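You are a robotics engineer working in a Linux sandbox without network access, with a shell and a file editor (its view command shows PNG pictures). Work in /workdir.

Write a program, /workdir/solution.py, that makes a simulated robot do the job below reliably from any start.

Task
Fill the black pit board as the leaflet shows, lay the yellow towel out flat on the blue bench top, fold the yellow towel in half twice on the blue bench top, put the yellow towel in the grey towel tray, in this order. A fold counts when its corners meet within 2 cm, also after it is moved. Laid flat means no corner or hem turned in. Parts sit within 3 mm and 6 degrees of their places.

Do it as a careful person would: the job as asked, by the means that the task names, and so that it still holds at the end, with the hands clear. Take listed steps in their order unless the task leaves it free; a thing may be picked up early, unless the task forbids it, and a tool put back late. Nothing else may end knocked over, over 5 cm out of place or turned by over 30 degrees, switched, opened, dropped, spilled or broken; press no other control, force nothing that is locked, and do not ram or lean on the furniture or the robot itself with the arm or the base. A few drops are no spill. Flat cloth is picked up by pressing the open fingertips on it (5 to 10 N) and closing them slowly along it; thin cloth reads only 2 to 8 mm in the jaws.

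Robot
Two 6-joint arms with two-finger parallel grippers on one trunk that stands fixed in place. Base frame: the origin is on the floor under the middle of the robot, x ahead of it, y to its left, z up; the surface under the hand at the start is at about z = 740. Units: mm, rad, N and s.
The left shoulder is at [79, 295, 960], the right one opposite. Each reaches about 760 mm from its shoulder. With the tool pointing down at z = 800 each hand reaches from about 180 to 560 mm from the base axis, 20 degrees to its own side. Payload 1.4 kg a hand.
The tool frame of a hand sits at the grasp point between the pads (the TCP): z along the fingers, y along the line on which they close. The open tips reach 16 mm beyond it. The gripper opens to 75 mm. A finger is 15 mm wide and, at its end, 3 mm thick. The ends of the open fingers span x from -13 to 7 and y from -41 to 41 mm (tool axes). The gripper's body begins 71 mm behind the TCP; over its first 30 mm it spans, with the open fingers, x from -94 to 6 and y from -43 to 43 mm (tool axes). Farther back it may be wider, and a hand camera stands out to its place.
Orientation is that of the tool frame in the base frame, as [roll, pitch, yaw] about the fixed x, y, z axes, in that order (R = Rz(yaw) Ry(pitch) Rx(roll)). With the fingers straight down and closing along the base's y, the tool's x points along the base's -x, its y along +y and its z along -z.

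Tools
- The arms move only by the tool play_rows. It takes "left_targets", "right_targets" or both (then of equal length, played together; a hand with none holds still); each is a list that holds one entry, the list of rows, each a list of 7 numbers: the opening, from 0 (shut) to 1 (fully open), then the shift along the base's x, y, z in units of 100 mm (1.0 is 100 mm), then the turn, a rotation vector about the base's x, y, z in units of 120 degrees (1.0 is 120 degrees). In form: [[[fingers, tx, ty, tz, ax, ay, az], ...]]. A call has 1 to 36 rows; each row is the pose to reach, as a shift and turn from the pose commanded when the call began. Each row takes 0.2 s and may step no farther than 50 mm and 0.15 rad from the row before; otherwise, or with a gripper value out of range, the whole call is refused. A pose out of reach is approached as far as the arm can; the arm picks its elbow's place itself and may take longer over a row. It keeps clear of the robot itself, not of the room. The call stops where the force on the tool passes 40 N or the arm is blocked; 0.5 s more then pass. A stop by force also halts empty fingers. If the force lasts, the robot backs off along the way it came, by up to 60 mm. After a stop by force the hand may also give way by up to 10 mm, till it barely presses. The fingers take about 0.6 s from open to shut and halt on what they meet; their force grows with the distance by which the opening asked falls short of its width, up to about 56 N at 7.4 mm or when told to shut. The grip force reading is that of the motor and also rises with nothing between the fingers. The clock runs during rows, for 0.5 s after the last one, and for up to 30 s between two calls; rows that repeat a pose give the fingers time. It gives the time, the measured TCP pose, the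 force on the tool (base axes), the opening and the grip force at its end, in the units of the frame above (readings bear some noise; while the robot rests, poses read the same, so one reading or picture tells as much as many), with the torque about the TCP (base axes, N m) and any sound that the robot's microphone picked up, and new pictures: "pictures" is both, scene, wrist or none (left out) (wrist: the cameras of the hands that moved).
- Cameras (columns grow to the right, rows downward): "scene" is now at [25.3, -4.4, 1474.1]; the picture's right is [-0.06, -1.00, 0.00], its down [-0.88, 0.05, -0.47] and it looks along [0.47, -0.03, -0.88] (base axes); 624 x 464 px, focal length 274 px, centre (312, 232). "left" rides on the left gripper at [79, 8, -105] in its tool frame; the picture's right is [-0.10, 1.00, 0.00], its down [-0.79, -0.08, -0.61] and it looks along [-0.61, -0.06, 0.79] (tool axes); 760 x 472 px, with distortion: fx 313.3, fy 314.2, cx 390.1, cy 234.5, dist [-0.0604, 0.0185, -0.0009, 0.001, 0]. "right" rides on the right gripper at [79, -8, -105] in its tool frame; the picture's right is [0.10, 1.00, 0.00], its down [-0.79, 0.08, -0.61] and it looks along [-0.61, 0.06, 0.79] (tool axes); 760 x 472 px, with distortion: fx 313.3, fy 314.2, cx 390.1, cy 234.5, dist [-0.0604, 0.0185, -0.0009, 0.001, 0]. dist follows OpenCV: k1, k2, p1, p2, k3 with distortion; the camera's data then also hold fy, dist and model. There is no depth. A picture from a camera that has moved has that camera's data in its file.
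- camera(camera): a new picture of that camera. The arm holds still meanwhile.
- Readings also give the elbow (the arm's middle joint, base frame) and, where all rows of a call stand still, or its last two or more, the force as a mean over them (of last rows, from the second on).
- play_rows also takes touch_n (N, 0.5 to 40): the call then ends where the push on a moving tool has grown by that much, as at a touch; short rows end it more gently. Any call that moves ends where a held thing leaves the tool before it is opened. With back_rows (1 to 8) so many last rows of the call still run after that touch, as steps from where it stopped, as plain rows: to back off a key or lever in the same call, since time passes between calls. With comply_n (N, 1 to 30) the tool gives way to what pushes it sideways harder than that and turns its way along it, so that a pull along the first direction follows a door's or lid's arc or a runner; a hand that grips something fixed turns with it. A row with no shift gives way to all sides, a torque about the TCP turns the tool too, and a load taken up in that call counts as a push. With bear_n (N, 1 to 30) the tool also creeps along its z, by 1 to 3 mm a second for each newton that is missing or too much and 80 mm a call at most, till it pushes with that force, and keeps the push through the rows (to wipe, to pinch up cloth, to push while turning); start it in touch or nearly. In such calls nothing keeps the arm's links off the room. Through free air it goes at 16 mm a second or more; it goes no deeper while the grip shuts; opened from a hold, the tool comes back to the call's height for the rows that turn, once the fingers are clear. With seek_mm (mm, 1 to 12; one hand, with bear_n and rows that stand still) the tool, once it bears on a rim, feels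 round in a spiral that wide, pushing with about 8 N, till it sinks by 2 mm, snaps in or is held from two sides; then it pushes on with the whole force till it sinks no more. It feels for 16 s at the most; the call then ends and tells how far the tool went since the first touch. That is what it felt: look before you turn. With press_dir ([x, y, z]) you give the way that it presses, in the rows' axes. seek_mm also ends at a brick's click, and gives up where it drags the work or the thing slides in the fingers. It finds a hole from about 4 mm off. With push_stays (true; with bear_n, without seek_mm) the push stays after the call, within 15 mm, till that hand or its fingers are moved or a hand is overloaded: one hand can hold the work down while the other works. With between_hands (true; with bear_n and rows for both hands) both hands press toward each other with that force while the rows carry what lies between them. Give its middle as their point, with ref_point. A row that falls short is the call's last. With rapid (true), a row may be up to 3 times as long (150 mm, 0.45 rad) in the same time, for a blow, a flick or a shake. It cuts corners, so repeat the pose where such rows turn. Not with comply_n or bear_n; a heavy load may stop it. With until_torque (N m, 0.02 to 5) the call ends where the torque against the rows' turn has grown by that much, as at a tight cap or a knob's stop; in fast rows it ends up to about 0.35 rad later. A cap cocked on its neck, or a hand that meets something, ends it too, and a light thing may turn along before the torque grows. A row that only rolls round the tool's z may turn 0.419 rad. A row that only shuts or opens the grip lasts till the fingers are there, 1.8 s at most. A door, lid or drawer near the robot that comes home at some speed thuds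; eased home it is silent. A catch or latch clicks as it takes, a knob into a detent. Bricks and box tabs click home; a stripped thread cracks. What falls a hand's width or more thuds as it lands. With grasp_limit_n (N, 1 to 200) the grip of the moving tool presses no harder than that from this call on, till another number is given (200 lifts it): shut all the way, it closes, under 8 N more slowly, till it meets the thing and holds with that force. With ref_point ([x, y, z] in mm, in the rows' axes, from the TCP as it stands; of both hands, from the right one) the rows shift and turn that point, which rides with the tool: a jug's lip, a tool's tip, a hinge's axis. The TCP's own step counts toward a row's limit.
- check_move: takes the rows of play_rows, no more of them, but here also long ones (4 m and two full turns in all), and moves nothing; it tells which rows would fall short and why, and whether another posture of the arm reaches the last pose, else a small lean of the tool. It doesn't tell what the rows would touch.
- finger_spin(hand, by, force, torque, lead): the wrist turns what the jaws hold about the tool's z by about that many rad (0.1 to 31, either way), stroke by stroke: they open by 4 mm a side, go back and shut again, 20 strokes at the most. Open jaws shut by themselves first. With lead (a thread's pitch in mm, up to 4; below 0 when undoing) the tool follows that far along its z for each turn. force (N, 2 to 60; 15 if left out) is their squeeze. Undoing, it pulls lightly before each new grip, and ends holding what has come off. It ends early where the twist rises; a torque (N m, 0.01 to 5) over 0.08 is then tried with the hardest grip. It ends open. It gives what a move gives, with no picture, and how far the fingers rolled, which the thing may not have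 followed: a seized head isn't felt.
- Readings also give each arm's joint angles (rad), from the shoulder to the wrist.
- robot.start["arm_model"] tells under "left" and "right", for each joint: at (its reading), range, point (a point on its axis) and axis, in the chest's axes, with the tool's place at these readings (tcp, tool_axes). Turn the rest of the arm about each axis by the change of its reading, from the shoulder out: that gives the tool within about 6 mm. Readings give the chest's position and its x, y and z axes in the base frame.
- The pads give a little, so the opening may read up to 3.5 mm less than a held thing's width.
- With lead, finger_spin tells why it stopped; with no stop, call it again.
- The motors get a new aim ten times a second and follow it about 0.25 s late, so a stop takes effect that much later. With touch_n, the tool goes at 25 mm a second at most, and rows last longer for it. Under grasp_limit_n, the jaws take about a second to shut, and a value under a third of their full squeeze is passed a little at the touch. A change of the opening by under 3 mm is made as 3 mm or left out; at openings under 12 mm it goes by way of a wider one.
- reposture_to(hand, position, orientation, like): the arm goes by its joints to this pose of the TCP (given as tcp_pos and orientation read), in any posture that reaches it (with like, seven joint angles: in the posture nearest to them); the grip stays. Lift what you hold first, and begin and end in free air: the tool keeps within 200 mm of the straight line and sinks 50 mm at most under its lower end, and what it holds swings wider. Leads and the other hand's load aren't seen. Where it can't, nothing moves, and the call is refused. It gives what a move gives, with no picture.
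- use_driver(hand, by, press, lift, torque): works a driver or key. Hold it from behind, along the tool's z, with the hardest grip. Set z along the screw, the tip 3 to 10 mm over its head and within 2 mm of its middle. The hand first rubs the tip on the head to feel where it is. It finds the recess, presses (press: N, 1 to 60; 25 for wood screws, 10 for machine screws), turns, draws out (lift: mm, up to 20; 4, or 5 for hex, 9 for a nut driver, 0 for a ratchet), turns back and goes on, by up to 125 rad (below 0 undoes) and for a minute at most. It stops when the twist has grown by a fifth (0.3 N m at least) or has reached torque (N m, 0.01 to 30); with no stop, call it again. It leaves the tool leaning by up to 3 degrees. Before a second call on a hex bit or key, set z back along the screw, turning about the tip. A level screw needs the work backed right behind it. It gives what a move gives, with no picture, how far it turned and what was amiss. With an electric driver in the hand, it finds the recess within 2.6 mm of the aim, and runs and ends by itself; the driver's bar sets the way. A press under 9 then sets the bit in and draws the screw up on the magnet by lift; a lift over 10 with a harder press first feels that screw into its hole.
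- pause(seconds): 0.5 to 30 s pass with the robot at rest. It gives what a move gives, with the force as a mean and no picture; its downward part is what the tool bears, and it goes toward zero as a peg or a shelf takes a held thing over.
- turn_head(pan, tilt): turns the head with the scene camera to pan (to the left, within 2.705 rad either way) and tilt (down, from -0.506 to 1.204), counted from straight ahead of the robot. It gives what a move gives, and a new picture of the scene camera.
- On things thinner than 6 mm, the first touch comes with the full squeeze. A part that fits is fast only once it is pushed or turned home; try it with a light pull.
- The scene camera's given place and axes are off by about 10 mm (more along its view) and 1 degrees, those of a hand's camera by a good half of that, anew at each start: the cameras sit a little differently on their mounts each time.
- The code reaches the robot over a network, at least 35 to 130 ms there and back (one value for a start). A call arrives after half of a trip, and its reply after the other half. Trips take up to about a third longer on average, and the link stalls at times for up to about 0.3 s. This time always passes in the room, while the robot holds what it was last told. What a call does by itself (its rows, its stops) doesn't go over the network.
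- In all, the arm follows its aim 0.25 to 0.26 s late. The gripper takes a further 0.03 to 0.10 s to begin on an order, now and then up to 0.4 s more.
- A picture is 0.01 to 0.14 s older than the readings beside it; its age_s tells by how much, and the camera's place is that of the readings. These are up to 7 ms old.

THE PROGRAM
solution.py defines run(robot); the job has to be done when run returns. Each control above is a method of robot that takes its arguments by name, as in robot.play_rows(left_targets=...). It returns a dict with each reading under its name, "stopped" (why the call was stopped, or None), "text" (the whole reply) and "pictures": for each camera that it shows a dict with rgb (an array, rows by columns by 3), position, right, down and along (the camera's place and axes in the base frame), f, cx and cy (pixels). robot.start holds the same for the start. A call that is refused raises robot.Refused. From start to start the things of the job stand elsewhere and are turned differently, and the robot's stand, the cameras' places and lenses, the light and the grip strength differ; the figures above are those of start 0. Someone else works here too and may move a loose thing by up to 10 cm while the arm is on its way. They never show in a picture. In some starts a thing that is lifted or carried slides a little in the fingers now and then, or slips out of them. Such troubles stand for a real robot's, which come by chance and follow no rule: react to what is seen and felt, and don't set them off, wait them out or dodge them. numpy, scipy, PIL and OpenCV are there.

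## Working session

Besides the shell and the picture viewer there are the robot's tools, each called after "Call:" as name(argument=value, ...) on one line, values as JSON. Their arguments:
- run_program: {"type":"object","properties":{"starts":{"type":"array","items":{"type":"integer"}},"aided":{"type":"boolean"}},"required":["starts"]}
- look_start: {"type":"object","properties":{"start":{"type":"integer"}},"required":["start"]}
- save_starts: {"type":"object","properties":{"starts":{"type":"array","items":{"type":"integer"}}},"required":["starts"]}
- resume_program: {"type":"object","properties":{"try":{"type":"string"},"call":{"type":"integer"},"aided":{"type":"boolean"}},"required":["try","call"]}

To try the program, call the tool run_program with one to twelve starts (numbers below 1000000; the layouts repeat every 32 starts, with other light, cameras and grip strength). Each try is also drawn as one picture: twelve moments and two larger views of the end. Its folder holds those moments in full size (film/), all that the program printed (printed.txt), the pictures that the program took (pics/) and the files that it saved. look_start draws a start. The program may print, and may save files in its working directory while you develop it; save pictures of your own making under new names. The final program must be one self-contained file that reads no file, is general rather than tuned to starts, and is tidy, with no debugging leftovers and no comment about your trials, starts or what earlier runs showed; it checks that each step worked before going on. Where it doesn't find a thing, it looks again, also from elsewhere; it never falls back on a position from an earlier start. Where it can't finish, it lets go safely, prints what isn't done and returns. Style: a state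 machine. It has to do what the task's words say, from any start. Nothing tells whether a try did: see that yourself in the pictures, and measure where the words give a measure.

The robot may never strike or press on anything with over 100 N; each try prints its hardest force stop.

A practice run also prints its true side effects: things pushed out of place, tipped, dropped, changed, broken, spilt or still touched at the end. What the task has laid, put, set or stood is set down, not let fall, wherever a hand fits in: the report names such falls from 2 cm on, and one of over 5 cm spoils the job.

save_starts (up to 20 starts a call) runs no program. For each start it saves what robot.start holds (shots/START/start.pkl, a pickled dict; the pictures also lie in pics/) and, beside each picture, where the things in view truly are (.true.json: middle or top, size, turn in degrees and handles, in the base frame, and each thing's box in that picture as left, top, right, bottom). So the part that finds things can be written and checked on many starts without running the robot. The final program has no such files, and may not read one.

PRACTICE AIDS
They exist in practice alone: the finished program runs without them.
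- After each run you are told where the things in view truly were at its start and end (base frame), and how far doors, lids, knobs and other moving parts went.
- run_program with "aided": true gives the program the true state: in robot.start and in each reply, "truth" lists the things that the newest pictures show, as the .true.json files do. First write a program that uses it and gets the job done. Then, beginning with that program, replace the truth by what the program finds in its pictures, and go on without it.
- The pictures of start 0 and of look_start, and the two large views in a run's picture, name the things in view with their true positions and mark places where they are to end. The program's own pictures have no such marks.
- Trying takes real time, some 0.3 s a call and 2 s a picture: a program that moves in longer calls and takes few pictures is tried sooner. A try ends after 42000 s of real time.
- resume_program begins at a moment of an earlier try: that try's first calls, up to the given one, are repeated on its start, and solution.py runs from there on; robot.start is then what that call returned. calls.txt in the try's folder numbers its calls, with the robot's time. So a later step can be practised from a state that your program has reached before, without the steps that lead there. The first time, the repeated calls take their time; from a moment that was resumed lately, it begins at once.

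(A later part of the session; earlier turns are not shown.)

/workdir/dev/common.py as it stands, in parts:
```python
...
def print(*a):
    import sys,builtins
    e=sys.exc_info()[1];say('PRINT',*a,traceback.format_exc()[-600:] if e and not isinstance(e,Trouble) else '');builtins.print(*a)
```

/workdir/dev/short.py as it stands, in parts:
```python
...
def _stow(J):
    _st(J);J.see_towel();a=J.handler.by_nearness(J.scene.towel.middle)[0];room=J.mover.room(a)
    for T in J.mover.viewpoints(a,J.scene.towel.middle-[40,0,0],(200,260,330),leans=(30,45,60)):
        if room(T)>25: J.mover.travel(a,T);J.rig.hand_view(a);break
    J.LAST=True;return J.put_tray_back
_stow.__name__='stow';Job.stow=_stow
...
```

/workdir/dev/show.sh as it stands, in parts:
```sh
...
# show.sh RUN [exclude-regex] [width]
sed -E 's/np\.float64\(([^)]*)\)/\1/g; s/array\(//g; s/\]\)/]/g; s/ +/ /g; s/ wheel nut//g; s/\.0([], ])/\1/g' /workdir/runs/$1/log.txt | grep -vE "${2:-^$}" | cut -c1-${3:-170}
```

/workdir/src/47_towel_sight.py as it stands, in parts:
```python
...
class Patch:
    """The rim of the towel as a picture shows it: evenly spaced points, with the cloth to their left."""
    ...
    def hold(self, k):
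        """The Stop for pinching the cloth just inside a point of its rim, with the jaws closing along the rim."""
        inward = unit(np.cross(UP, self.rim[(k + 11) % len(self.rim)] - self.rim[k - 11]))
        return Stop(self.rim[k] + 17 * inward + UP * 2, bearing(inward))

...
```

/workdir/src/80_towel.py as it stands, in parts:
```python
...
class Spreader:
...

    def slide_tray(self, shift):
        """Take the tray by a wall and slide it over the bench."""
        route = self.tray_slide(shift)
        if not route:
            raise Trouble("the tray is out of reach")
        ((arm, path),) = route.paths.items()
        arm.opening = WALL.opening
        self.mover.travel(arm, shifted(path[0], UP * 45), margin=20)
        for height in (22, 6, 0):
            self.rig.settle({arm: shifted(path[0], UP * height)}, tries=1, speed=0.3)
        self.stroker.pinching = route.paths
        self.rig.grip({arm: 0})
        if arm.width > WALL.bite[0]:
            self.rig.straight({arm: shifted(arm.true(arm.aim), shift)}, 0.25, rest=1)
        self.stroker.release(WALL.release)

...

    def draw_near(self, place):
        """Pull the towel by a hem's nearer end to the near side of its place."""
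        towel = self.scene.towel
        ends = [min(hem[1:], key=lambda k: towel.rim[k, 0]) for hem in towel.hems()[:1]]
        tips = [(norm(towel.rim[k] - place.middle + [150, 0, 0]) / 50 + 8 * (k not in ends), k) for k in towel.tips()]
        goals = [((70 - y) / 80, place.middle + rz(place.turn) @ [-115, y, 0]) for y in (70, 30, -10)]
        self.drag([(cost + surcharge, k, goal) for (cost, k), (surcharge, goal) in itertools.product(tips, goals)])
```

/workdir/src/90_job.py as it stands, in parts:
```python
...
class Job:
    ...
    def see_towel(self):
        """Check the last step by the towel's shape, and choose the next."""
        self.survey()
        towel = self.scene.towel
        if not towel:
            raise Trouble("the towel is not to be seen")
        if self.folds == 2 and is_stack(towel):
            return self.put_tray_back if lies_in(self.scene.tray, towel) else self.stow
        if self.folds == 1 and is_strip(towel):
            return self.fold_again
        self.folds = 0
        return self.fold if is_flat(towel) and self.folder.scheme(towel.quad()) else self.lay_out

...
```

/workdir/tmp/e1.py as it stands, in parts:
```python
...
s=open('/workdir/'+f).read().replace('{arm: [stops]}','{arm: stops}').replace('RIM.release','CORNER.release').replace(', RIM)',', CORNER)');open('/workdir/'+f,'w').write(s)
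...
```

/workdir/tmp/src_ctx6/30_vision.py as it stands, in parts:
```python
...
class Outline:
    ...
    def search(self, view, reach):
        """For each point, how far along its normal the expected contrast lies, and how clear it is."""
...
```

Call:
run_program(starts=[320,321,323,324,325,328,329,337,340,342,347,350], aided=true)

```text
start 320: the program ran to its end; ended at 570 s after 415 calls; force stops 1, the hardest at 76 N; side effects: none; picture: runs/036_start320/film.png
truly, at the start (base frame, mm): black pit board middle [501.0, 282.0, 763.0], turned -110.0 degrees; red wheel nut middle [270.0, 281.0, 750.0], turned -126.0 degrees; red wheel nut middle [306.0, 383.0, 750.0], turned -76.0 degrees; blue wheel nut middle [413.0, 505.0, 750.0], turned 158.0 degrees; blue wheel nut middle [251.0, 523.0, 750.0], turned -13.0 degrees; wheel nut socket middle [252.0, 192.0, 761.0], turned -31.0 degrees; orange paint marker middle [250.0, -302.0, 747.0], turned -7.0 degrees; green valve tool middle [264.0, -40.0, 746.0], turned 139.0 degrees; tyre pressure tester middle [315.0, -337.0, 747.0], turned -7.0 degrees; yellow towel middle [476.0, -14.0, 760.0], its own corners [[446.0, 18.0, 743.0], [364.0, -53.0, 743.0], [583.0, -130.0, 743.0], [488.0, 82.0, 764.0]], 41% lying open; tray top [479.0, -251.0, 744.0], turned -103.0 degrees; grey towel tray middle [479.0, -251.0, 752.0], turned -103.0 degrees; leaflet middle [750.0, 281.0, 873.0], turned -95.0 degrees
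truly, at the end (base frame, mm): black pit board middle [501.0, 282.0, 763.0], turned -110.0 degrees; red wheel nut middle [493.0, 374.0, 764.0], turned 10.0 degrees; red wheel nut middle [568.0, 346.0, 764.0], turned -168.0 degrees; blue wheel nut middle [510.0, 189.0, 764.0], turned 131.0 degrees; blue wheel nut middle [435.0, 216.0, 764.0], turned 70.0 degrees; wheel nut socket middle [466.0, 294.0, 775.0], turned -20.0 degrees; orange paint marker middle [555.0, 303.0, 817.0], turned 103.0 degrees; green valve tool middle [540.0, 267.0, 800.0], turned 55.0 degrees; tyre pressure tester middle [530.0, 230.0, 818.0], turned 66.0 degrees; yellow towel middle [469.0, -246.0, 758.0], its own corners [[393.0, -298.0, 764.0], [387.0, -310.0, 756.0], [392.0, -308.0, 750.0], [391.0, -296.0, 747.0]], 27% lying open; blue bench top top [548.0, 30.0, 740.0], turned -90.0 degrees; tray top [479.0, -255.0, 744.0], turned -104.0 degrees
Setback: the arm was stopped on its way.
Setback: a pinch has not taken the layers it should.

start 321: the program ran to its end; ended at 477 s after 359 calls; force stops 0; side effects: none; picture: runs/036_start321/film.png
truly, at the start (base frame, mm): black pit board middle [580.0, 337.0, 763.0], turned -154.0 degrees; red wheel nut middle [366.0, 477.0, 750.0], turned 8.0 degrees; red wheel nut middle [472.0, 564.0, 750.0], turned -87.0 degrees; blue wheel nut middle [356.0, 359.0, 750.0], turned 19.0 degrees; blue wheel nut middle [420.0, 636.0, 750.0], turned 39.0 degrees; wheel nut socket middle [389.0, 247.0, 761.0], turned 28.0 degrees; orange paint marker middle [355.0, -227.0, 747.0], turned 2.0 degrees; green valve tool middle [347.0, -69.0, 746.0], turned 160.0 degrees; tyre pressure tester middle [425.0, -207.0,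 747.0], turned -9.0 degrees; yellow towel middle [589.0, -4.0, 759.0], its own corners [[558.0, 65.0, 743.0], [474.0, -20.0, 743.0], [722.0, -113.0, 743.0], [623.0, 96.0, 744.0]], 38% lying open; blue bench top top [648.0, 80.0, 740.0], turned -90.0 degrees; tray top [567.0, -243.0, 744.0], turned -89.0 degrees; grey towel tray middle [567.0, -243.0, 752.0], turned -89.0 degrees
truly, at the end (base frame, mm): black pit board middle [580.0, 337.0, 763.0], turned -154.0 degrees; red wheel nut middle [673.0, 338.0, 764.0], turned -95.0 degrees; red wheel nut middle [637.0, 410.0, 764.0], turned -154.0 degrees; blue wheel nut middle [523.0, 264.0, 764.0], turned 26.0 degrees; blue wheel nut middle [487.0, 335.0, 764.0], turned -33.0 degrees; wheel nut socket middle [563.0, 372.0, 775.0], turned 26.0 degrees; orange paint marker middle [633.0, 317.0, 817.0], turned 150.0 degrees; green valve tool middle [599.0, 299.0, 800.0], turned 86.0 degrees; tyre pressure tester middle [567.0, 283.0, 818.0], turned 112.0 degrees; yellow towel middle [583.0, -7.0, 756.0], its own corners [[558.0, 66.0, 743.0], [436.0, -80.0, 747.0], [724.0, -114.0, 743.0], [622.0, 96.0, 745.0]], 48% lying open; blue bench top top [648.0, 80.0, 740.0], turned -90.0 degrees; tray top [567.0, -243.0, 744.0], turned -89.0 degrees
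Setback: a pinch has not taken the layers it should.
Setback: a pinch has not taken the layers it should.
Setback: the towel has slipped or caught on something.
Setback: a pinch has not taken the layers it should.
Setback: a pinch has not taken the layers it should.
Setback: a pinch has not taken the layers it should.
Not done: the towel is not folded twice; the towel is not in the tray, or the tray is not back in its place.

start 323: the program ran to its end; ended at 637 s after 436 calls; force stops 0; side effects: none; picture: runs/036_start323/film.png
truly, at the start (base frame, mm): black pit board middle [537.0, 357.0, 763.0], turned -106.0 degrees; red wheel nut middle [245.0, 510.0, 750.0], turned 98.0 degrees; red wheel nut middle [339.0, 53.0, 750.0], turned 170.0 degrees; blue wheel nut middle [271.0, 302.0, 750.0], turned 84.0 degrees; blue wheel nut middle [386.0, 391.0, 750.0], turned 13.0 degrees; wheel nut socket middle [358.0, 225.0, 761.0], turned 152.0 degrees; orange paint marker middle [288.0, -264.0, 747.0], turned 16.0 degrees; green valve tool middle [244.0, 49.0, 746.0], turned -174.0 degrees; tyre pressure tester middle [352.0, -159.0, 747.0], turned -9.0 degrees; yellow towel middle [501.0, 45.0, 757.0], its own corners [[478.0, 90.0, 743.0], [395.0, 43.0, 743.0], [625.0, -65.0, 743.0], [523.0, 160.0, 745.0]], 46% lying open; blue bench top top [548.0, 80.0, 740.0], turned -90.0 degrees; tray top [554.0, -218.0, 744.0], turned -59.0 degrees; grey towel tray middle [554.0, -218.0, 752.0], turned -59.0 degrees
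truly, at the end (base frame, mm): black pit board middle [537.0, 357.0, 763.0], turned -106.0 degrees; red wheel nut middle [522.0, 449.0, 764.0], turned 134.0 degrees; red wheel nut middle [599.0, 426.0, 764.0], turned -46.0 degrees; blue wheel nut middle [474.0, 288.0, 764.0], turned -106.0 degrees; blue wheel nut middle [551.0, 266.0, 764.0], turned -106.0 degrees; wheel nut socket middle [501.0, 368.0, 775.0], turned -106.0 degrees; orange paint marker middle [590.0, 382.0, 817.0], turned 92.0 degrees; green valve tool middle [578.0, 345.0, 800.0], turned -18.0 degrees; tyre pressure tester middle [569.0, 308.0, 818.0], turned 72.0 degrees; yellow towel middle [325.0, 157.0, 755.0], its own corners [[371.0, 211.0, 746.0], [227.0, 204.0, 743.0], [235.0, 138.0, 769.0], [466.0, 54.0, 744.0]], 46% lying open; blue bench top top [548.0, 80.0, 740.0], turned -90.0 degrees; tray top [554.0, -218.0, 744.0], turned -59.0 degrees
Setback: the paint marker is not in the jaws.
Setback: the arm was stopped on its way.
Not done: the towel is not folded twice; the towel is not in the tray, or the tray is not back in its place.

start 324: the program ran to its end; ended at 616 s after 417 calls; force stops 0; side effects: none; picture: runs/036_start324/film.png
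truly, at the start (base frame, mm): black pit board middle [594.0, 250.0, 763.0], turned -104.0 degrees; red wheel nut middle [509.0, 493.0, 750.0], turned -66.0 degrees; red wheel nut middle [367.0, 432.0, 750.0], turned -178.0 degrees; blue wheel nut middle [468.0, 60.0, 750.0], turned 163.0 degrees; blue wheel nut middle [331.0, -16.0, 750.0], turned 155.0 degrees; wheel nut socket middle [407.0, 325.0, 761.0], turned -37.0 degrees; orange paint marker middle [319.0, -450.0, 747.0], turned -2.0 degrees; green valve tool middle [281.0, -227.0, 746.0], turned 165.0 degrees; tyre pressure tester middle [364.0, -334.0, 747.0], turned -7.0 degrees; yellow towel middle [507.0, -131.0, 760.0], its own corners [[411.0, -111.0, 743.0], [419.0, -198.0, 743.0], [670.0, -127.0, 743.0], [453.0, -37.0, 769.0]], 33% lying open; blue bench top top [598.0, -70.0, 740.0], turned -90.0 degrees; tray top [545.0, -379.0, 744.0], turned -108.0 degrees; grey towel tray middle [545.0, -379.0, 752.0], turned -108.0 degrees
truly, at the end (base frame, mm): black pit board middle [594.0, 250.0, 763.0], turned -104.0 degrees; red wheel nut middle [575.0, 341.0, 764.0], turned -104.0 degrees; red wheel nut middle [653.0, 322.0, 764.0], turned 76.0 degrees; blue wheel nut middle [535.0, 177.0, 764.0], turned 136.0 degrees; blue wheel nut middle [613.0, 159.0, 764.0], turned -104.0 degrees; wheel nut socket middle [556.0, 258.0, 775.0], turned -14.0 degrees; orange paint marker middle [644.0, 278.0, 817.0], turned 110.0 degrees; green valve tool middle [635.0, 240.0, 800.0], turned 106.0 degrees; tyre pressure tester middle [628.0, 202.0, 818.0], turned 72.0 degrees; yellow towel middle [354.0, -50.0, 748.0], its own corners [[427.0, 79.0, 749.0], [407.0, 109.0, 744.0], [440.0, -185.0, 746.0],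 [353.0, -163.0, 748.0]], 51% lying open; blue bench top top [598.0, -70.0, 740.0], turned -90.0 degrees; tray top [545.0, -379.0, 744.0], turned -108.0 degrees
Setback: a pinch has not taken the layers it should.
Not done: the towel is not folded twice; the towel is not in the tray, or the tray is not back in its place.

start 325: the program ran to its end; ended at 678 s after 451 calls; force stops 1, the hardest at 40 N; side effects: none; picture: runs/036_start325/film.png
truly, at the start (base frame, mm): black pit board middle [623.0, 263.0, 763.0], turned 102.0 degrees; red wheel nut middle [435.0, -17.0, 750.0], turned 4.0 degrees; red wheel nut middle [443.0, 410.0, 750.0], turned -121.0 degrees; blue wheel nut middle [680.0, 80.0, 750.0], turned 133.0 degrees; blue wheel nut middle [423.0, 280.0, 750.0], turned 69.0 degrees; wheel nut socket middle [492.0, 51.0, 761.0], turned 179.0 degrees; orange paint marker middle [357.0, -328.0, 747.0], turned 4.0 degrees; green valve tool middle [382.0, -169.0, 746.0], turned -170.0 degrees; tyre pressure tester middle [412.0, -402.0, 747.0], turned -10.0 degrees; yellow towel middle [541.0, -138.0, 760.0], its own corners [[515.0, -80.0, 743.0], [428.0, -172.0, 743.0], [689.0, -209.0, 759.0], [545.0, -36.0, 746.0]], 36% lying open; blue bench top top [648.0, -70.0, 740.0], turned -90.0 degrees; tray top [558.0, -325.0, 744.0], turned -87.0 degrees; grey towel tray middle [558.0, -325.0, 752.0], turned -87.0 degrees
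truly, at the end (base frame, mm): black pit board middle [622.0, 263.0, 763.0], turned 102.0 degrees; red wheel nut middle [679.0, 189.0, 764.0], turned 107.0 degrees; red wheel nut middle [601.0, 173.0, 764.0], turned -137.0 degrees; blue wheel nut middle [644.0, 354.0, 764.0], turned 163.0 degrees; blue wheel nut middle [566.0, 337.0, 764.0], turned 162.0 degrees; wheel nut socket middle [660.0, 271.0, 775.0], turned -81.0 degrees; orange paint marker middle [590.0, 219.0, 817.0], turned 136.0 degrees; green valve tool middle [580.0, 255.0, 800.0], turned 88.0 degrees; tyre pressure tester middle [576.0, 292.0, 818.0], turned 113.0 degrees; yellow towel middle [582.0, -330.0, 758.0], its own corners [[505.0, -389.0, 764.0], [502.0, -394.0, 757.0], [516.0, -395.0, 752.0], [507.0, -385.0, 747.0]], 27% lying open; blue bench top top [648.0, -70.0, 740.0], turned -90.0 degrees; tray top [579.0, -329.0, 744.0], turned -94.0 degrees
Setback: a pinch has not taken the layers it should.
Setback: a pinch has not taken the layers it should.
The board is filled, and the folded towel lies in the tray.

start 328: the program ran to its end; ended at 574 s after 381 calls; force stops 0; side effects: none; picture: runs/036_start328/film.png
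truly, at the start (base frame, mm): black pit board middle [454.0, 257.0, 763.0], turned -113.0 degrees; red wheel nut middle [276.0, 284.0, 750.0], turned -40.0 degrees; red wheel nut middle [290.0, 40.0, 750.0], turned 23.0 degrees; blue wheel nut middle [318.0, 451.0, 750.0], turned 175.0 degrees; blue wheel nut middle [256.0, 128.0, 750.0], turned -159.0 degrees; wheel nut socket middle [354.0, 524.0, 761.0], turned -158.0 degrees; orange paint marker middle [242.0, -317.0, 747.0], turned 0.0 degrees; green valve tool middle [314.0, -148.0, 746.0], turned -179.0 degrees; tyre pressure tester middle [328.0, -318.0, 747.0], turned -24.0 degrees; yellow towel middle [475.0, -71.0, 760.0], its own corners [[452.0, -8.0, 743.0], [362.0, -72.0, 743.0], [611.0, -159.0, 743.0], [481.0, 30.0, 761.0]], 35% lying open; blue bench top top [548.0, -20.0, 740.0], turned -90.0 degrees; grey towel tray middle [555.0, -339.0, 752.0], turned -71.0 degrees
truly, at the end (base frame, mm): black pit board middle [454.0, 257.0, 763.0], turned -113.0 degrees; red wheel nut middle [523.0, 318.0, 764.0], turned 67.0 degrees; red wheel nut middle [450.0, 350.0, 764.0], turned 126.0 degrees; blue wheel nut middle [457.0, 163.0, 764.0], turned 127.0 degrees; blue wheel nut middle [384.0, 195.0, 764.0], turned -54.0 degrees; wheel nut socket middle [419.0, 271.0, 775.0], turned 67.0 degrees; orange paint marker middle [509.0, 274.0, 817.0], turned 70.0 degrees; green valve tool middle [492.0, 239.0, 800.0], turned -8.0 degrees; tyre pressure tester middle [477.0, 202.0, 818.0], turned 3.0 degrees; yellow towel middle [378.0, -43.0, 745.0], its own corners [[458.0, -11.0, 743.0], [211.0, 81.0, 745.0], [260.0, -206.0, 746.0], [542.0, -163.0, 745.0]], 88% lying open; blue bench top top [548.0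, -20.0, 740.0], turned -90.0 degrees; tray top [555.0, -339.0, 744.0], turned -71.0 degrees
Setback: the arm was stopped on its way.
Setback: a pinch has not taken the layers it should.
Setback: a pinch has not taken the layers it should.
Setback: a pinch has not taken the layers it should.
Setback: a pinch has not taken the layers it should.
Not done: the towel is not folded twice; the towel is not in the tray, or the tray is not back in its place.

start 329: the program ran to its end; ended at 538 s after 361 calls; force stops 0; side effects: none; picture: runs/036_start329/film.png
truly, at the start (base frame, mm): black pit board middle [546.0, 396.0, 763.0], turned -122.0 degrees; red wheel nut middle [451.0, 152.0, 750.0], turned 135.0 degrees; red wheel nut middle [315.0, 343.0, 750.0], turned 8.0 degrees; blue wheel nut middle [376.0, -73.0, 750.0], turned -61.0 degrees; blue wheel nut middle [350.0, 486.0, 750.0], turned 132.0 degrees; wheel nut socket middle [612.0, 179.0, 761.0], turned -90.0 degrees; orange paint marker middle [337.0, -239.0, 747.0], turned -20.0 degrees; green valve tool middle [288.0, -29.0, 746.0], turned 162.0 degrees; tyre pressure tester middle [424.0, -261.0, 747.0], turned 19.0 degrees; yellow towel middle [585.0, -21.0, 756.0], its own corners [[538.0, 47.0, 743.0], [464.0, -46.0, 743.0], [722.0, -125.0, 743.0], [634.0, 119.0, 745.0]], 50% lying open; blue bench top top [598.0, 30.0, 740.0], turned -90.0 degrees; tray top [618.0, -282.0, 744.0], turned -92.0 degrees
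truly, at the end (base frame, mm): black pit board middle [546.0, 396.0, 763.0], turned -122.0 degrees; red wheel nut middle [624.0, 447.0, 764.0], turned 118.0 degrees; red wheel nut middle [556.0, 489.0, 764.0], turned -62.0 degrees; blue wheel nut middle [468.0, 346.0, 764.0], turned -2.0 degrees; blue wheel nut middle [536.0, 304.0, 764.0], turned 0.0 degrees; wheel nut socket middle [514.0, 417.0, 775.0], turned -33.0 degrees; orange paint marker middle [603.0, 407.0, 817.0], turned 93.0 degrees; green valve tool middle [581.0, 374.0, 800.0], turned 103.0 degrees; tyre pressure tester middle [564.0, 343.0, 818.0], turned 99.0 degrees; yellow towel middle [391.0, 25.0, 744.0], its own corners [[514.0, 145.0, 743.0], [231.0, 156.0, 743.0], [251.0, -128.0, 749.0], [537.0, -115.0, 745.0]], 94% lying open; blue bench top top [598.0, 30.0, 740.0], turned -90.0 degrees; tray top [618.0, -282.0, 744.0], turned -92.0 degrees
Setback: a pinch has not taken the layers it should.
Setback: a pinch has not taken the layers it should.
Setback: a pinch has not taken the layers it should.
Setback: a pinch has not taken the layers it should.
Not done: the towel is not folded twice; the towel is not in the tray, or the tray is not back in its place.

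start 337: the program ran to its end; ended at 729 s after 469 calls; force stops 0; side effects: none; picture: runs/036_start337/film.png
truly, at the start (base frame, mm): black pit board middle [507.0, 109.0, 763.0], turned 3.0 degrees; red wheel nut middle [326.0, 238.0, 750.0], turned 133.0 degrees; red wheel nut middle [328.0, 12.0, 750.0], turned -68.0 degrees; blue wheel nut middle [334.0, -112.0, 750.0], turned -51.0 degrees; blue wheel nut middle [395.0, 375.0, 750.0], turned 125.0 degrees; wheel nut socket middle [560.0, 280.0, 761.0], turned -158.0 degrees; orange paint marker middle [282.0, -423.0, 747.0], turned -1.0 degrees; green valve tool middle [228.0, -272.0, 746.0], turned 172.0 degrees; tyre pressure tester middle [324.0, -363.0, 747.0], turned -6.0 degrees; yellow towel middle [465.0, -149.0, 758.0], its own corners [[336.0, -80.0, 743.0], [371.0, -188.0, 744.0], [610.0, -218.0, 743.0], [485.0, -59.0, 752.0]], 35% lying open; blue bench top top [548.0, -120.0, 740.0], turned -90.0 degrees; tray top [505.0, -389.0, 744.0], turned -101.0 degrees; grey towel tray middle [505.0, -389.0, 752.0], turned -101.0 degrees
truly, at the end (base frame, mm): black pit board middle [507.0, 109.0, 763.0], turned 3.0 degrees; red wheel nut middle [425.0, 64.0, 764.0], turned -177.0 degrees; red wheel nut middle [421.0, 144.0, 764.0], turned -57.0 degrees; blue wheel nut middle [589.0, 153.0, 764.0], turned -55.0 degrees; blue wheel nut middle [593.0, 74.0, 764.0], turned 3.0 degrees; wheel nut socket middle [509.0, 70.0, 775.0], turned 95.0 degrees; orange paint marker middle [468.0, 147.0, 817.0], turned 37.0 degrees; green valve tool middle [504.0, 151.0, 800.0], turned 34.0 degrees; tyre pressure tester middle [545.0, 153.0, 818.0], turned 90.0 degrees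; yellow towel middle [355.0, -131.0, 749.0], its own corners [[265.0, -13.0, 751.0], [270.0, -10.0, 754.0], [280.0, -299.0, 743.0], [289.0, -177.0, 743.0]], 49% lying open; blue bench top top [548.0, -120.0, 740.0], turned -90.0 degrees; tray top [507.0, -475.0, 744.0], turned -101.0 degrees
Setback: the arm was stopped on its way.
Setback: a pinch has not taken the layers it should.
Setback: a pinch has not taken the layers it should.
Not done: the towel is not folded twice; the towel is not in the tray, or the tray is not back in its place.

start 340: the program ran to its end; ended at 794 s after 490 calls; force stops 0; side effects: none; picture: runs/036_start340/film.png
truly, at the start (base frame, mm): black pit board middle [556.0, 356.0, 763.0], turned -162.0 degrees; red wheel nut middle [481.0, 520.0, 750.0], turned -69.0 degrees; red wheel nut middle [456.0, 119.0, 750.0], turned 137.0 degrees; blue wheel nut middle [353.0, 430.0, 750.0], turned -7.0 degrees; blue wheel nut middle [356.0, 167.0, 750.0], turned -101.0 degrees; wheel nut socket middle [569.0, 195.0, 761.0], turned -68.0 degrees; orange paint marker middle [417.0, -319.0, 747.0], turned 5.0 degrees; green valve tool middle [354.0, -60.0, 746.0], turned 177.0 degrees; tyre pressure tester middle [494.0, -332.0, 747.0], turned 18.0 degrees; yellow towel middle [550.0, -31.0, 760.0], its own corners [[537.0, 31.0, 743.0], [430.0, -29.0, 743.0], [667.0, -123.0, 743.0], [616.0, 64.0, 745.0]], 34% lying open; blue bench top top [648.0, 30.0, 740.0], turned -90.0 degrees; tray top [705.0, -289.0, 744.0], turned -73.0 degrees
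truly, at the end (base frame, mm): black pit board middle [543.0, 355.0, 763.0], turned -158.0 degrees; red wheel nut middle [607.0, 423.0, 764.0], turned -38.0 degrees; red wheel nut middle [636.0, 349.0, 764.0], turned 142.0 degrees; blue wheel nut middle [480.0, 286.0, 764.0], turned 21.0 degrees; blue wheel nut middle [451.0, 360.0, 764.0], turned -98.0 degrees; wheel nut socket middle [530.0, 390.0, 775.0], turned -69.0 degrees; orange paint marker middle [594.0, 330.0, 817.0], turned 145.0 degrees; tyre pressure tester middle [524.0, 299.0, 818.0], turned 18.0 degrees; yellow towel middle [428.0, 32.0, 747.0], its own corners [[557.0, 175.0, 743.0], [352.0, 135.0, 743.0], [394.0, -111.0, 745.0], [541.0, -121.0, 743.0]], 73% lying open; blue bench top top [648.0, 30.0, 740.0], turned -90.0 degrees; tray top [705.0, -289.0, 744.0], turned -73.0 degrees
Setback: the red wheel nut did not go home.
Setback: the arm was stopped on its way.
Setback: the red wheel nut is not in the jaws.
Setback: the arm was stopped on its way.
Not done: the towel is not folded twice; the towel is not in the tray, or the tray is not back in its place.

start 342: the program ran to its end; ended at 719 s after 513 calls; force stops 0; side effects: none; picture: runs/036_start342/film.png
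truly, at the start (base frame, mm): black pit board middle [486.0, 289.0, 763.0], turned -72.0 degrees; red wheel nut middle [248.0, 324.0, 750.0], turned -5.0 degrees; red wheel nut middle [263.0, 144.0, 750.0], turned 29.0 degrees; blue wheel nut middle [330.0, 517.0, 750.0], turned 136.0 degrees; blue wheel nut middle [292.0, 441.0, 750.0], turned 108.0 degrees; wheel nut socket middle [329.0, 277.0, 761.0], turned -147.0 degrees; orange paint marker middle [246.0, -290.0, 747.0], turned -3.0 degrees; green valve tool middle [261.0, -1.0, 746.0], turned 149.0 degrees; tyre pressure tester middle [312.0, -246.0, 747.0], turned 2.0 degrees; yellow towel middle [514.0, 31.0, 757.0], its own corners [[468.0, 102.0, 743.0], [399.0, 10.0, 743.0], [643.0, -78.0, 743.0], [512.0, 151.0, 747.0]], 42% lying open; blue bench top top [548.0, 30.0, 740.0], turned -90.0 degrees; tray top [471.0, -247.0, 744.0], turned -97.0 degrees; grey towel tray middle [471.0, -247.0, 752.0], turned -97.0 degrees
truly, at the end (base frame, mm): black pit board middle [486.0, 289.0, 763.0], turned -72.0 degrees; red wheel nut middle [499.0, 381.0, 764.0], turned -13.0 degrees; red wheel nut middle [423.0, 358.0, 764.0], turned 107.0 degrees; blue wheel nut middle [473.0, 197.0, 764.0], turned -132.0 degrees; blue wheel nut middle [550.0, 221.0, 764.0], turned -13.0 degrees; wheel nut socket middle [451.0, 277.0, 775.0], turned -162.0 degrees; orange paint marker middle [515.0, 339.0, 817.0], turned 179.0 degrees; green valve tool middle [527.0, 302.0, 800.0], turned 92.0 degrees; tyre pressure tester middle [540.0, 266.0, 818.0], turned 103.0 degrees; yellow towel middle [468.0, -238.0, 763.0], its own corners [[417.0, -181.0, 747.0], [418.0, -170.0, 748.0], [402.0, -170.0, 749.0], [399.0, -178.0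, 758.0]], 22% lying open; blue bench top top [548.0, 30.0, 740.0], turned -90.0 degrees; tray top [475.0, -248.0, 744.0], turned -97.0 degrees
Setback: the paint marker did not go home.

start 347: the program ran to its end; ended at 325 s after 223 calls; force stops 0; side effects: none; picture: runs/036_start347/film.png
truly, at the start (base frame, mm): black pit board middle [562.0, 479.0, 763.0], turned 2.0 degrees; red wheel nut middle [382.0, 325.0, 750.0], turned 88.0 degrees; red wheel nut middle [561.0, 338.0, 750.0], turned -166.0 degrees; blue wheel nut middle [291.0, 585.0, 750.0], turned 74.0 degrees; blue wheel nut middle [308.0, 467.0, 750.0], turned -95.0 degrees; wheel nut socket middle [315.0, 260.0, 761.0], turned 84.0 degrees; orange paint marker middle [299.0, -143.0, 747.0], turned -12.0 degrees; green valve tool middle [389.0, 155.0, 746.0], turned -3.0 degrees; tyre pressure tester middle [372.0, -40.0, 747.0], turned 12.0 degrees; yellow towel middle [491.0, 150.0, 757.0], its own corners [[432.0, 246.0, 743.0], [376.0, 94.0, 743.0], [610.0, 39.0, 743.0], [546.0, 241.0, 744.0]], 38% lying open; blue bench top top [598.0, 180.0, 740.0], turned -90.0 degrees; tray top [584.0, -95.0, 744.0], turned -86.0 degrees; grey towel tray middle [584.0, -95.0, 752.0], turned -86.0 degrees
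truly, at the end (base frame, mm): black pit board middle [562.0, 479.0, 763.0], turned 2.0 degrees; red wheel nut middle [479.0, 437.0, 764.0], turned -178.0 degrees; red wheel nut middle [476.0, 516.0, 764.0], turned -60.0 degrees; blue wheel nut middle [307.0, 57.0, 750.0], turned 26.0 degrees; blue wheel nut middle [647.0, 441.0, 764.0], turned -179.0 degrees; wheel nut socket middle [315.0, 260.0, 761.0], turned 84.0 degrees; orange paint marker middle [299.0, -143.0, 747.0], turned -12.0 degrees; green valve tool middle [389.0, 155.0, 746.0], turned -3.0 degrees; tyre pressure tester middle [372.0, -40.0, 747.0], turned 12.0 degrees; yellow towel middle [491.0, 150.0, 757.0], its own corners [[432.0, 246.0, 743.0], [376.0, 94.0, 743.0], [610.0, 39.0, 743.0], [546.0, 241.0, 744.0]], 38% lying open; blue bench top top [598.0, 180.0, 740.0], turned -90.0 degrees; tray top [584.0, -95.0, 744.0], turned -86.0 degrees
Setback: the red wheel nut is not in the jaws.
Setback: the blue wheel nut cannot be seated as it is held.
Setback: the blue wheel nut is not in the jaws.
Setback: the blue wheel nut is not in the jaws.
Setback: the blue wheel nut is not in the jaws.
Setback: the blue wheel nut is not in the jaws.
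Setback: the blue wheel nut is not in the jaws.
Setback: the blue wheel nut is not in the jaws.
Not done: the blue wheel nut is not on the board; the socket is not on the board; the valve tool is not on the board; the paint marker is not on the board; the pressure tester is not on the board; the towel is not folded twice; the towel is not in the tray, or the tray is not back in its place.

start 350: the program ran to its end; ended at 676 s after 430 calls; force stops 0; side effects: none; picture: runs/036_start350/film.png
truly, at the start (base frame, mm): black pit board middle [596.0, 420.0, 763.0], turned -99.0 degrees; red wheel nut middle [424.0, 639.0, 750.0], turned 103.0 degrees; red wheel nut middle [443.0, 406.0, 750.0], turned -46.0 degrees; blue wheel nut middle [330.0, 567.0, 750.0], turned 135.0 degrees; blue wheel nut middle [312.0, 332.0, 750.0], turned 15.0 degrees; wheel nut socket middle [362.0, 212.0, 761.0], turned -58.0 degrees; orange paint marker middle [301.0, -119.0, 747.0], turned 18.0 degrees; green valve tool middle [392.0, 55.0, 746.0], turned -157.0 degrees; tyre pressure tester middle [368.0, -110.0, 747.0], turned -10.0 degrees; yellow towel middle [543.0, 134.0, 758.0], its own corners [[490.0, 176.0, 743.0], [448.0, 76.0, 743.0], [702.0, 117.0, 743.0], [513.0, 242.0, 753.0]], 35% lying open; blue bench top top [598.0, 180.0, 740.0], turned -90.0 degrees; tray top [539.0, -184.0, 744.0], turned -76.0 degrees; grey towel tray middle [539.0, -184.0, 752.0], turned -76.0 degrees
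truly, at the end (base frame, mm): black pit board middle [596.0, 420.0, 763.0], turned -99.0 degrees; red wheel nut middle [570.0, 509.0, 764.0], turned 22.0 degrees; red wheel nut middle [649.0, 496.0, 764.0], turned -159.0 degrees; blue wheel nut middle [543.0, 343.0, 764.0], turned 82.0 degrees; blue wheel nut middle [622.0, 330.0, 764.0], turned 81.0 degrees; wheel nut socket middle [559.0, 427.0, 775.0], turned -9.0 degrees; orange paint marker middle [645.0, 451.0, 817.0], turned 131.0 degrees; green valve tool middle [638.0, 413.0, 800.0], turned 97.0 degrees; tyre pressure tester middle [634.0, 375.0, 818.0], turned 77.0 degrees; yellow towel middle [539.0, -189.0, 759.0], its own corners [[484.0, -269.0, 753.0], [488.0, -272.0, 761.0], [496.0, -278.0, 770.0], [476.0, -258.0, 767.0]], 26% lying open; blue bench top top [598.0, 180.0, 740.0], turned -90.0 degrees; tray top [539.0, -184.0, 744.0], turned -76.0 degrees
Setback: the arm was stopped on its way.
Setback: a pinch has not taken the layers it should.
Setback: a pinch has not taken the layers it should.
The board is filled, and the folded towel lies in the tray.
```

```bash
cd /workdir
cat > dev/towel_story.py <<'E'
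"""towel_story.py RUN... : one line per run of the towel steps"""
import re,sys,glob
for f in sorted(g for a in sys.argv[1:] for g in glob.glob(f'/workdir/runs/{a}*/log.txt')):
    out=[]
    for l in open(f):
        l=re.sub(r'np\.float64\(([^)]*)\)',r'\1',l);n=l.split('#')[1].split()[0] if '#' in l else ''
        m=re.search(r'>(\w+) area ([\d.]+).*flaw (\d+)',l)
        if m: out.append('#%s[%s f%s]%s'%(n,m[2][:4].lstrip('0'),m[3],{'lay_out':'','fold':'F1','fold_again':'F2','stow':'ST','put_tray_back':'OK'}[m[1]]))
        m=re.search(r'(GAP \d+ flat \d+)',l)
        if m and '>' in l: out.append(m[1].replace(' flat ','/').replace('GAP ','g'))
        if ' letgo ' in l: out.append(','.join(h+w for h,w in re.findall(r"\('([lr])', array\(\[[^\]]*\]\), ([\d.]+)\)",l)))
        if 'slide_tray' in l: out.append('TRAY')
        if 'draw_near' in l: out.append('dn')
        if 'Setback' in l and out: out.append('!'+l.split('Setback: ')[1].split()[1])
    print(f.split('/')[3][-3:],' '.join(out))
E
python dev/towel_story.py 036; tail -qn1 runs/036*/log.txt | awk '{printf "%s ",$1}'
```

```text
320 #319[.38 f17] r2.5 TRAY #329[.38 f16] l2.5,r3.4 #344[.95 f9] l0.0,r3.4 !pinch #358[.96 f7]F1 l4.2,r3.6 #373[.51 f12]F2 r5.3 #388[.26 f8]ST g25/17 r11.8 #403[.30 f11] g18/15 r2.8 TRAY #415[.29 f11] g17/15
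321 #283[.36 f28] l0.0 dn !pinch #295[.37 f19] l0.0 dn !pinch #307[.39 f25] dn !towel l0.0 #321[.45 f26] l0.0 dn !pinch #333[.47 f27] r0.0 dn !pinch #345[.47 f27] r0.0 dn !pinch #357[.47 f28]
323 #356[.43 f32] l3.8 dn #370[.44 f31] r2.9 dn #382[.48 f38] l3.2 dn #394[.34 f35] l4.6 dn #408[.38 f24] l2.9 dn #422[.39 f25] l4.1 dn #434[.44 f30]
324 #311[.31 f28] l2.5,r2.9 #326[.96 f7]F1 l3.8,r4.0 #341[.50 f16] l3.8,r4.4 #356[.54 f11] l0.0,r6.1 !pinch #370[.54 f10] l3.6,r4.2 #385[.51 f22] l4.2,r4.0 #400[.50 f18] l2.7,r4.0 #415[.49 f16]
325 #317[.36 f26] r3.4 dn #329[.59 f44] r0.0 dn !pinch #341[.59 f42] r0.0 dn !pinch #353[.60 f40] l3.9 dn #365[.65 f35] l2.9,r3.4 #380[.92 f11] l3.4,r3.6 #395[.96 f8]F1 l3.9,r4.2 #410[.51 f10]F2 r7.0 #425[.25 f7]ST g20/18 r8.6 #440[.27 f7]OK g18/14
328 #296[.34 f38] r3.0 dn #308[.51 f41] l2.7,r3.0 #323[.75 f22] l0.0,r3.4 !pinch #337[.80 f24] l0.0,r4.9 !pinch #351[.82 f19] l0.0,r5.1 !pinch #365[.86 f20] l0.0,r4.9 !pinch #379[.87 f21]
329 #276[.49 f45] r3.3 dn #288[.62 f32] l4.0,r3.8 #303[.96 f30] l0.0,r4.1 !pinch #317[.96 f29] l0.0,r4.0 !pinch #331[.95 f26] l1.4,r4.0 !pinch #345[.95 f21] l0.0,r5.1 !pinch #359[.94 f18]
337 r5.0 #365[.37 f48] r2.5 TRAY #375[.37 f49] l4.2,r0.0 !pinch #389[.42 f43] l4.0,r0.0 !pinch #405[.47 f45] l3.8,r3.1 #422[.88 f36] l3.6,r3.6 #437[.99 f7]F1 l3.6,r3.6 #452[.54 f10] l3.1,r3.4 #467[.50 f18]
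340 #401[.34 f30] l3.4 dn #413[.54 f24] l2.9,r2.4 #428[.83 f9] l2.9,r4.0 #443[.79 f8] l3.8,r6.9 #458[.76 f9] l3.5,r4.3 #473[.74 f9] l6.2,r4.0 #488[.71 f9]
342 #419[.40 f25] r2.5 TRAY #429[.40 f25] l3.4 dn #441[.54 f37] l2.3,r3.4 #456[.96 f8]F1 l3.4,r3.8 #471[.51 f11]F2 l5.8 #486[.27 f10]ST g24/22 r9.7 #501[.24 f13] g23/20 r2.5 TRAY #513[.24 f13] g23/21
347 
350 #301[.34 f38] l3.0,r0.0 !pinch #315[.47 f29] l0.0,r0.0 !pinch #331[.47 f30] l3.8,r2.4 #346[.98 f6]F1 l3.5,r4.3 #361[.52 f16] l2.7,r2.2 #376[.98 f6]F1 l3.8,r3.8 #391[.51 f10]F2 l4.3 #406[.27 f8]ST g26/26 r12.7 #421[.29 f12]OK g28/28
2882 1771 3442 3602 3630 2513 2204 3688 3908 3620 934 3621 
```

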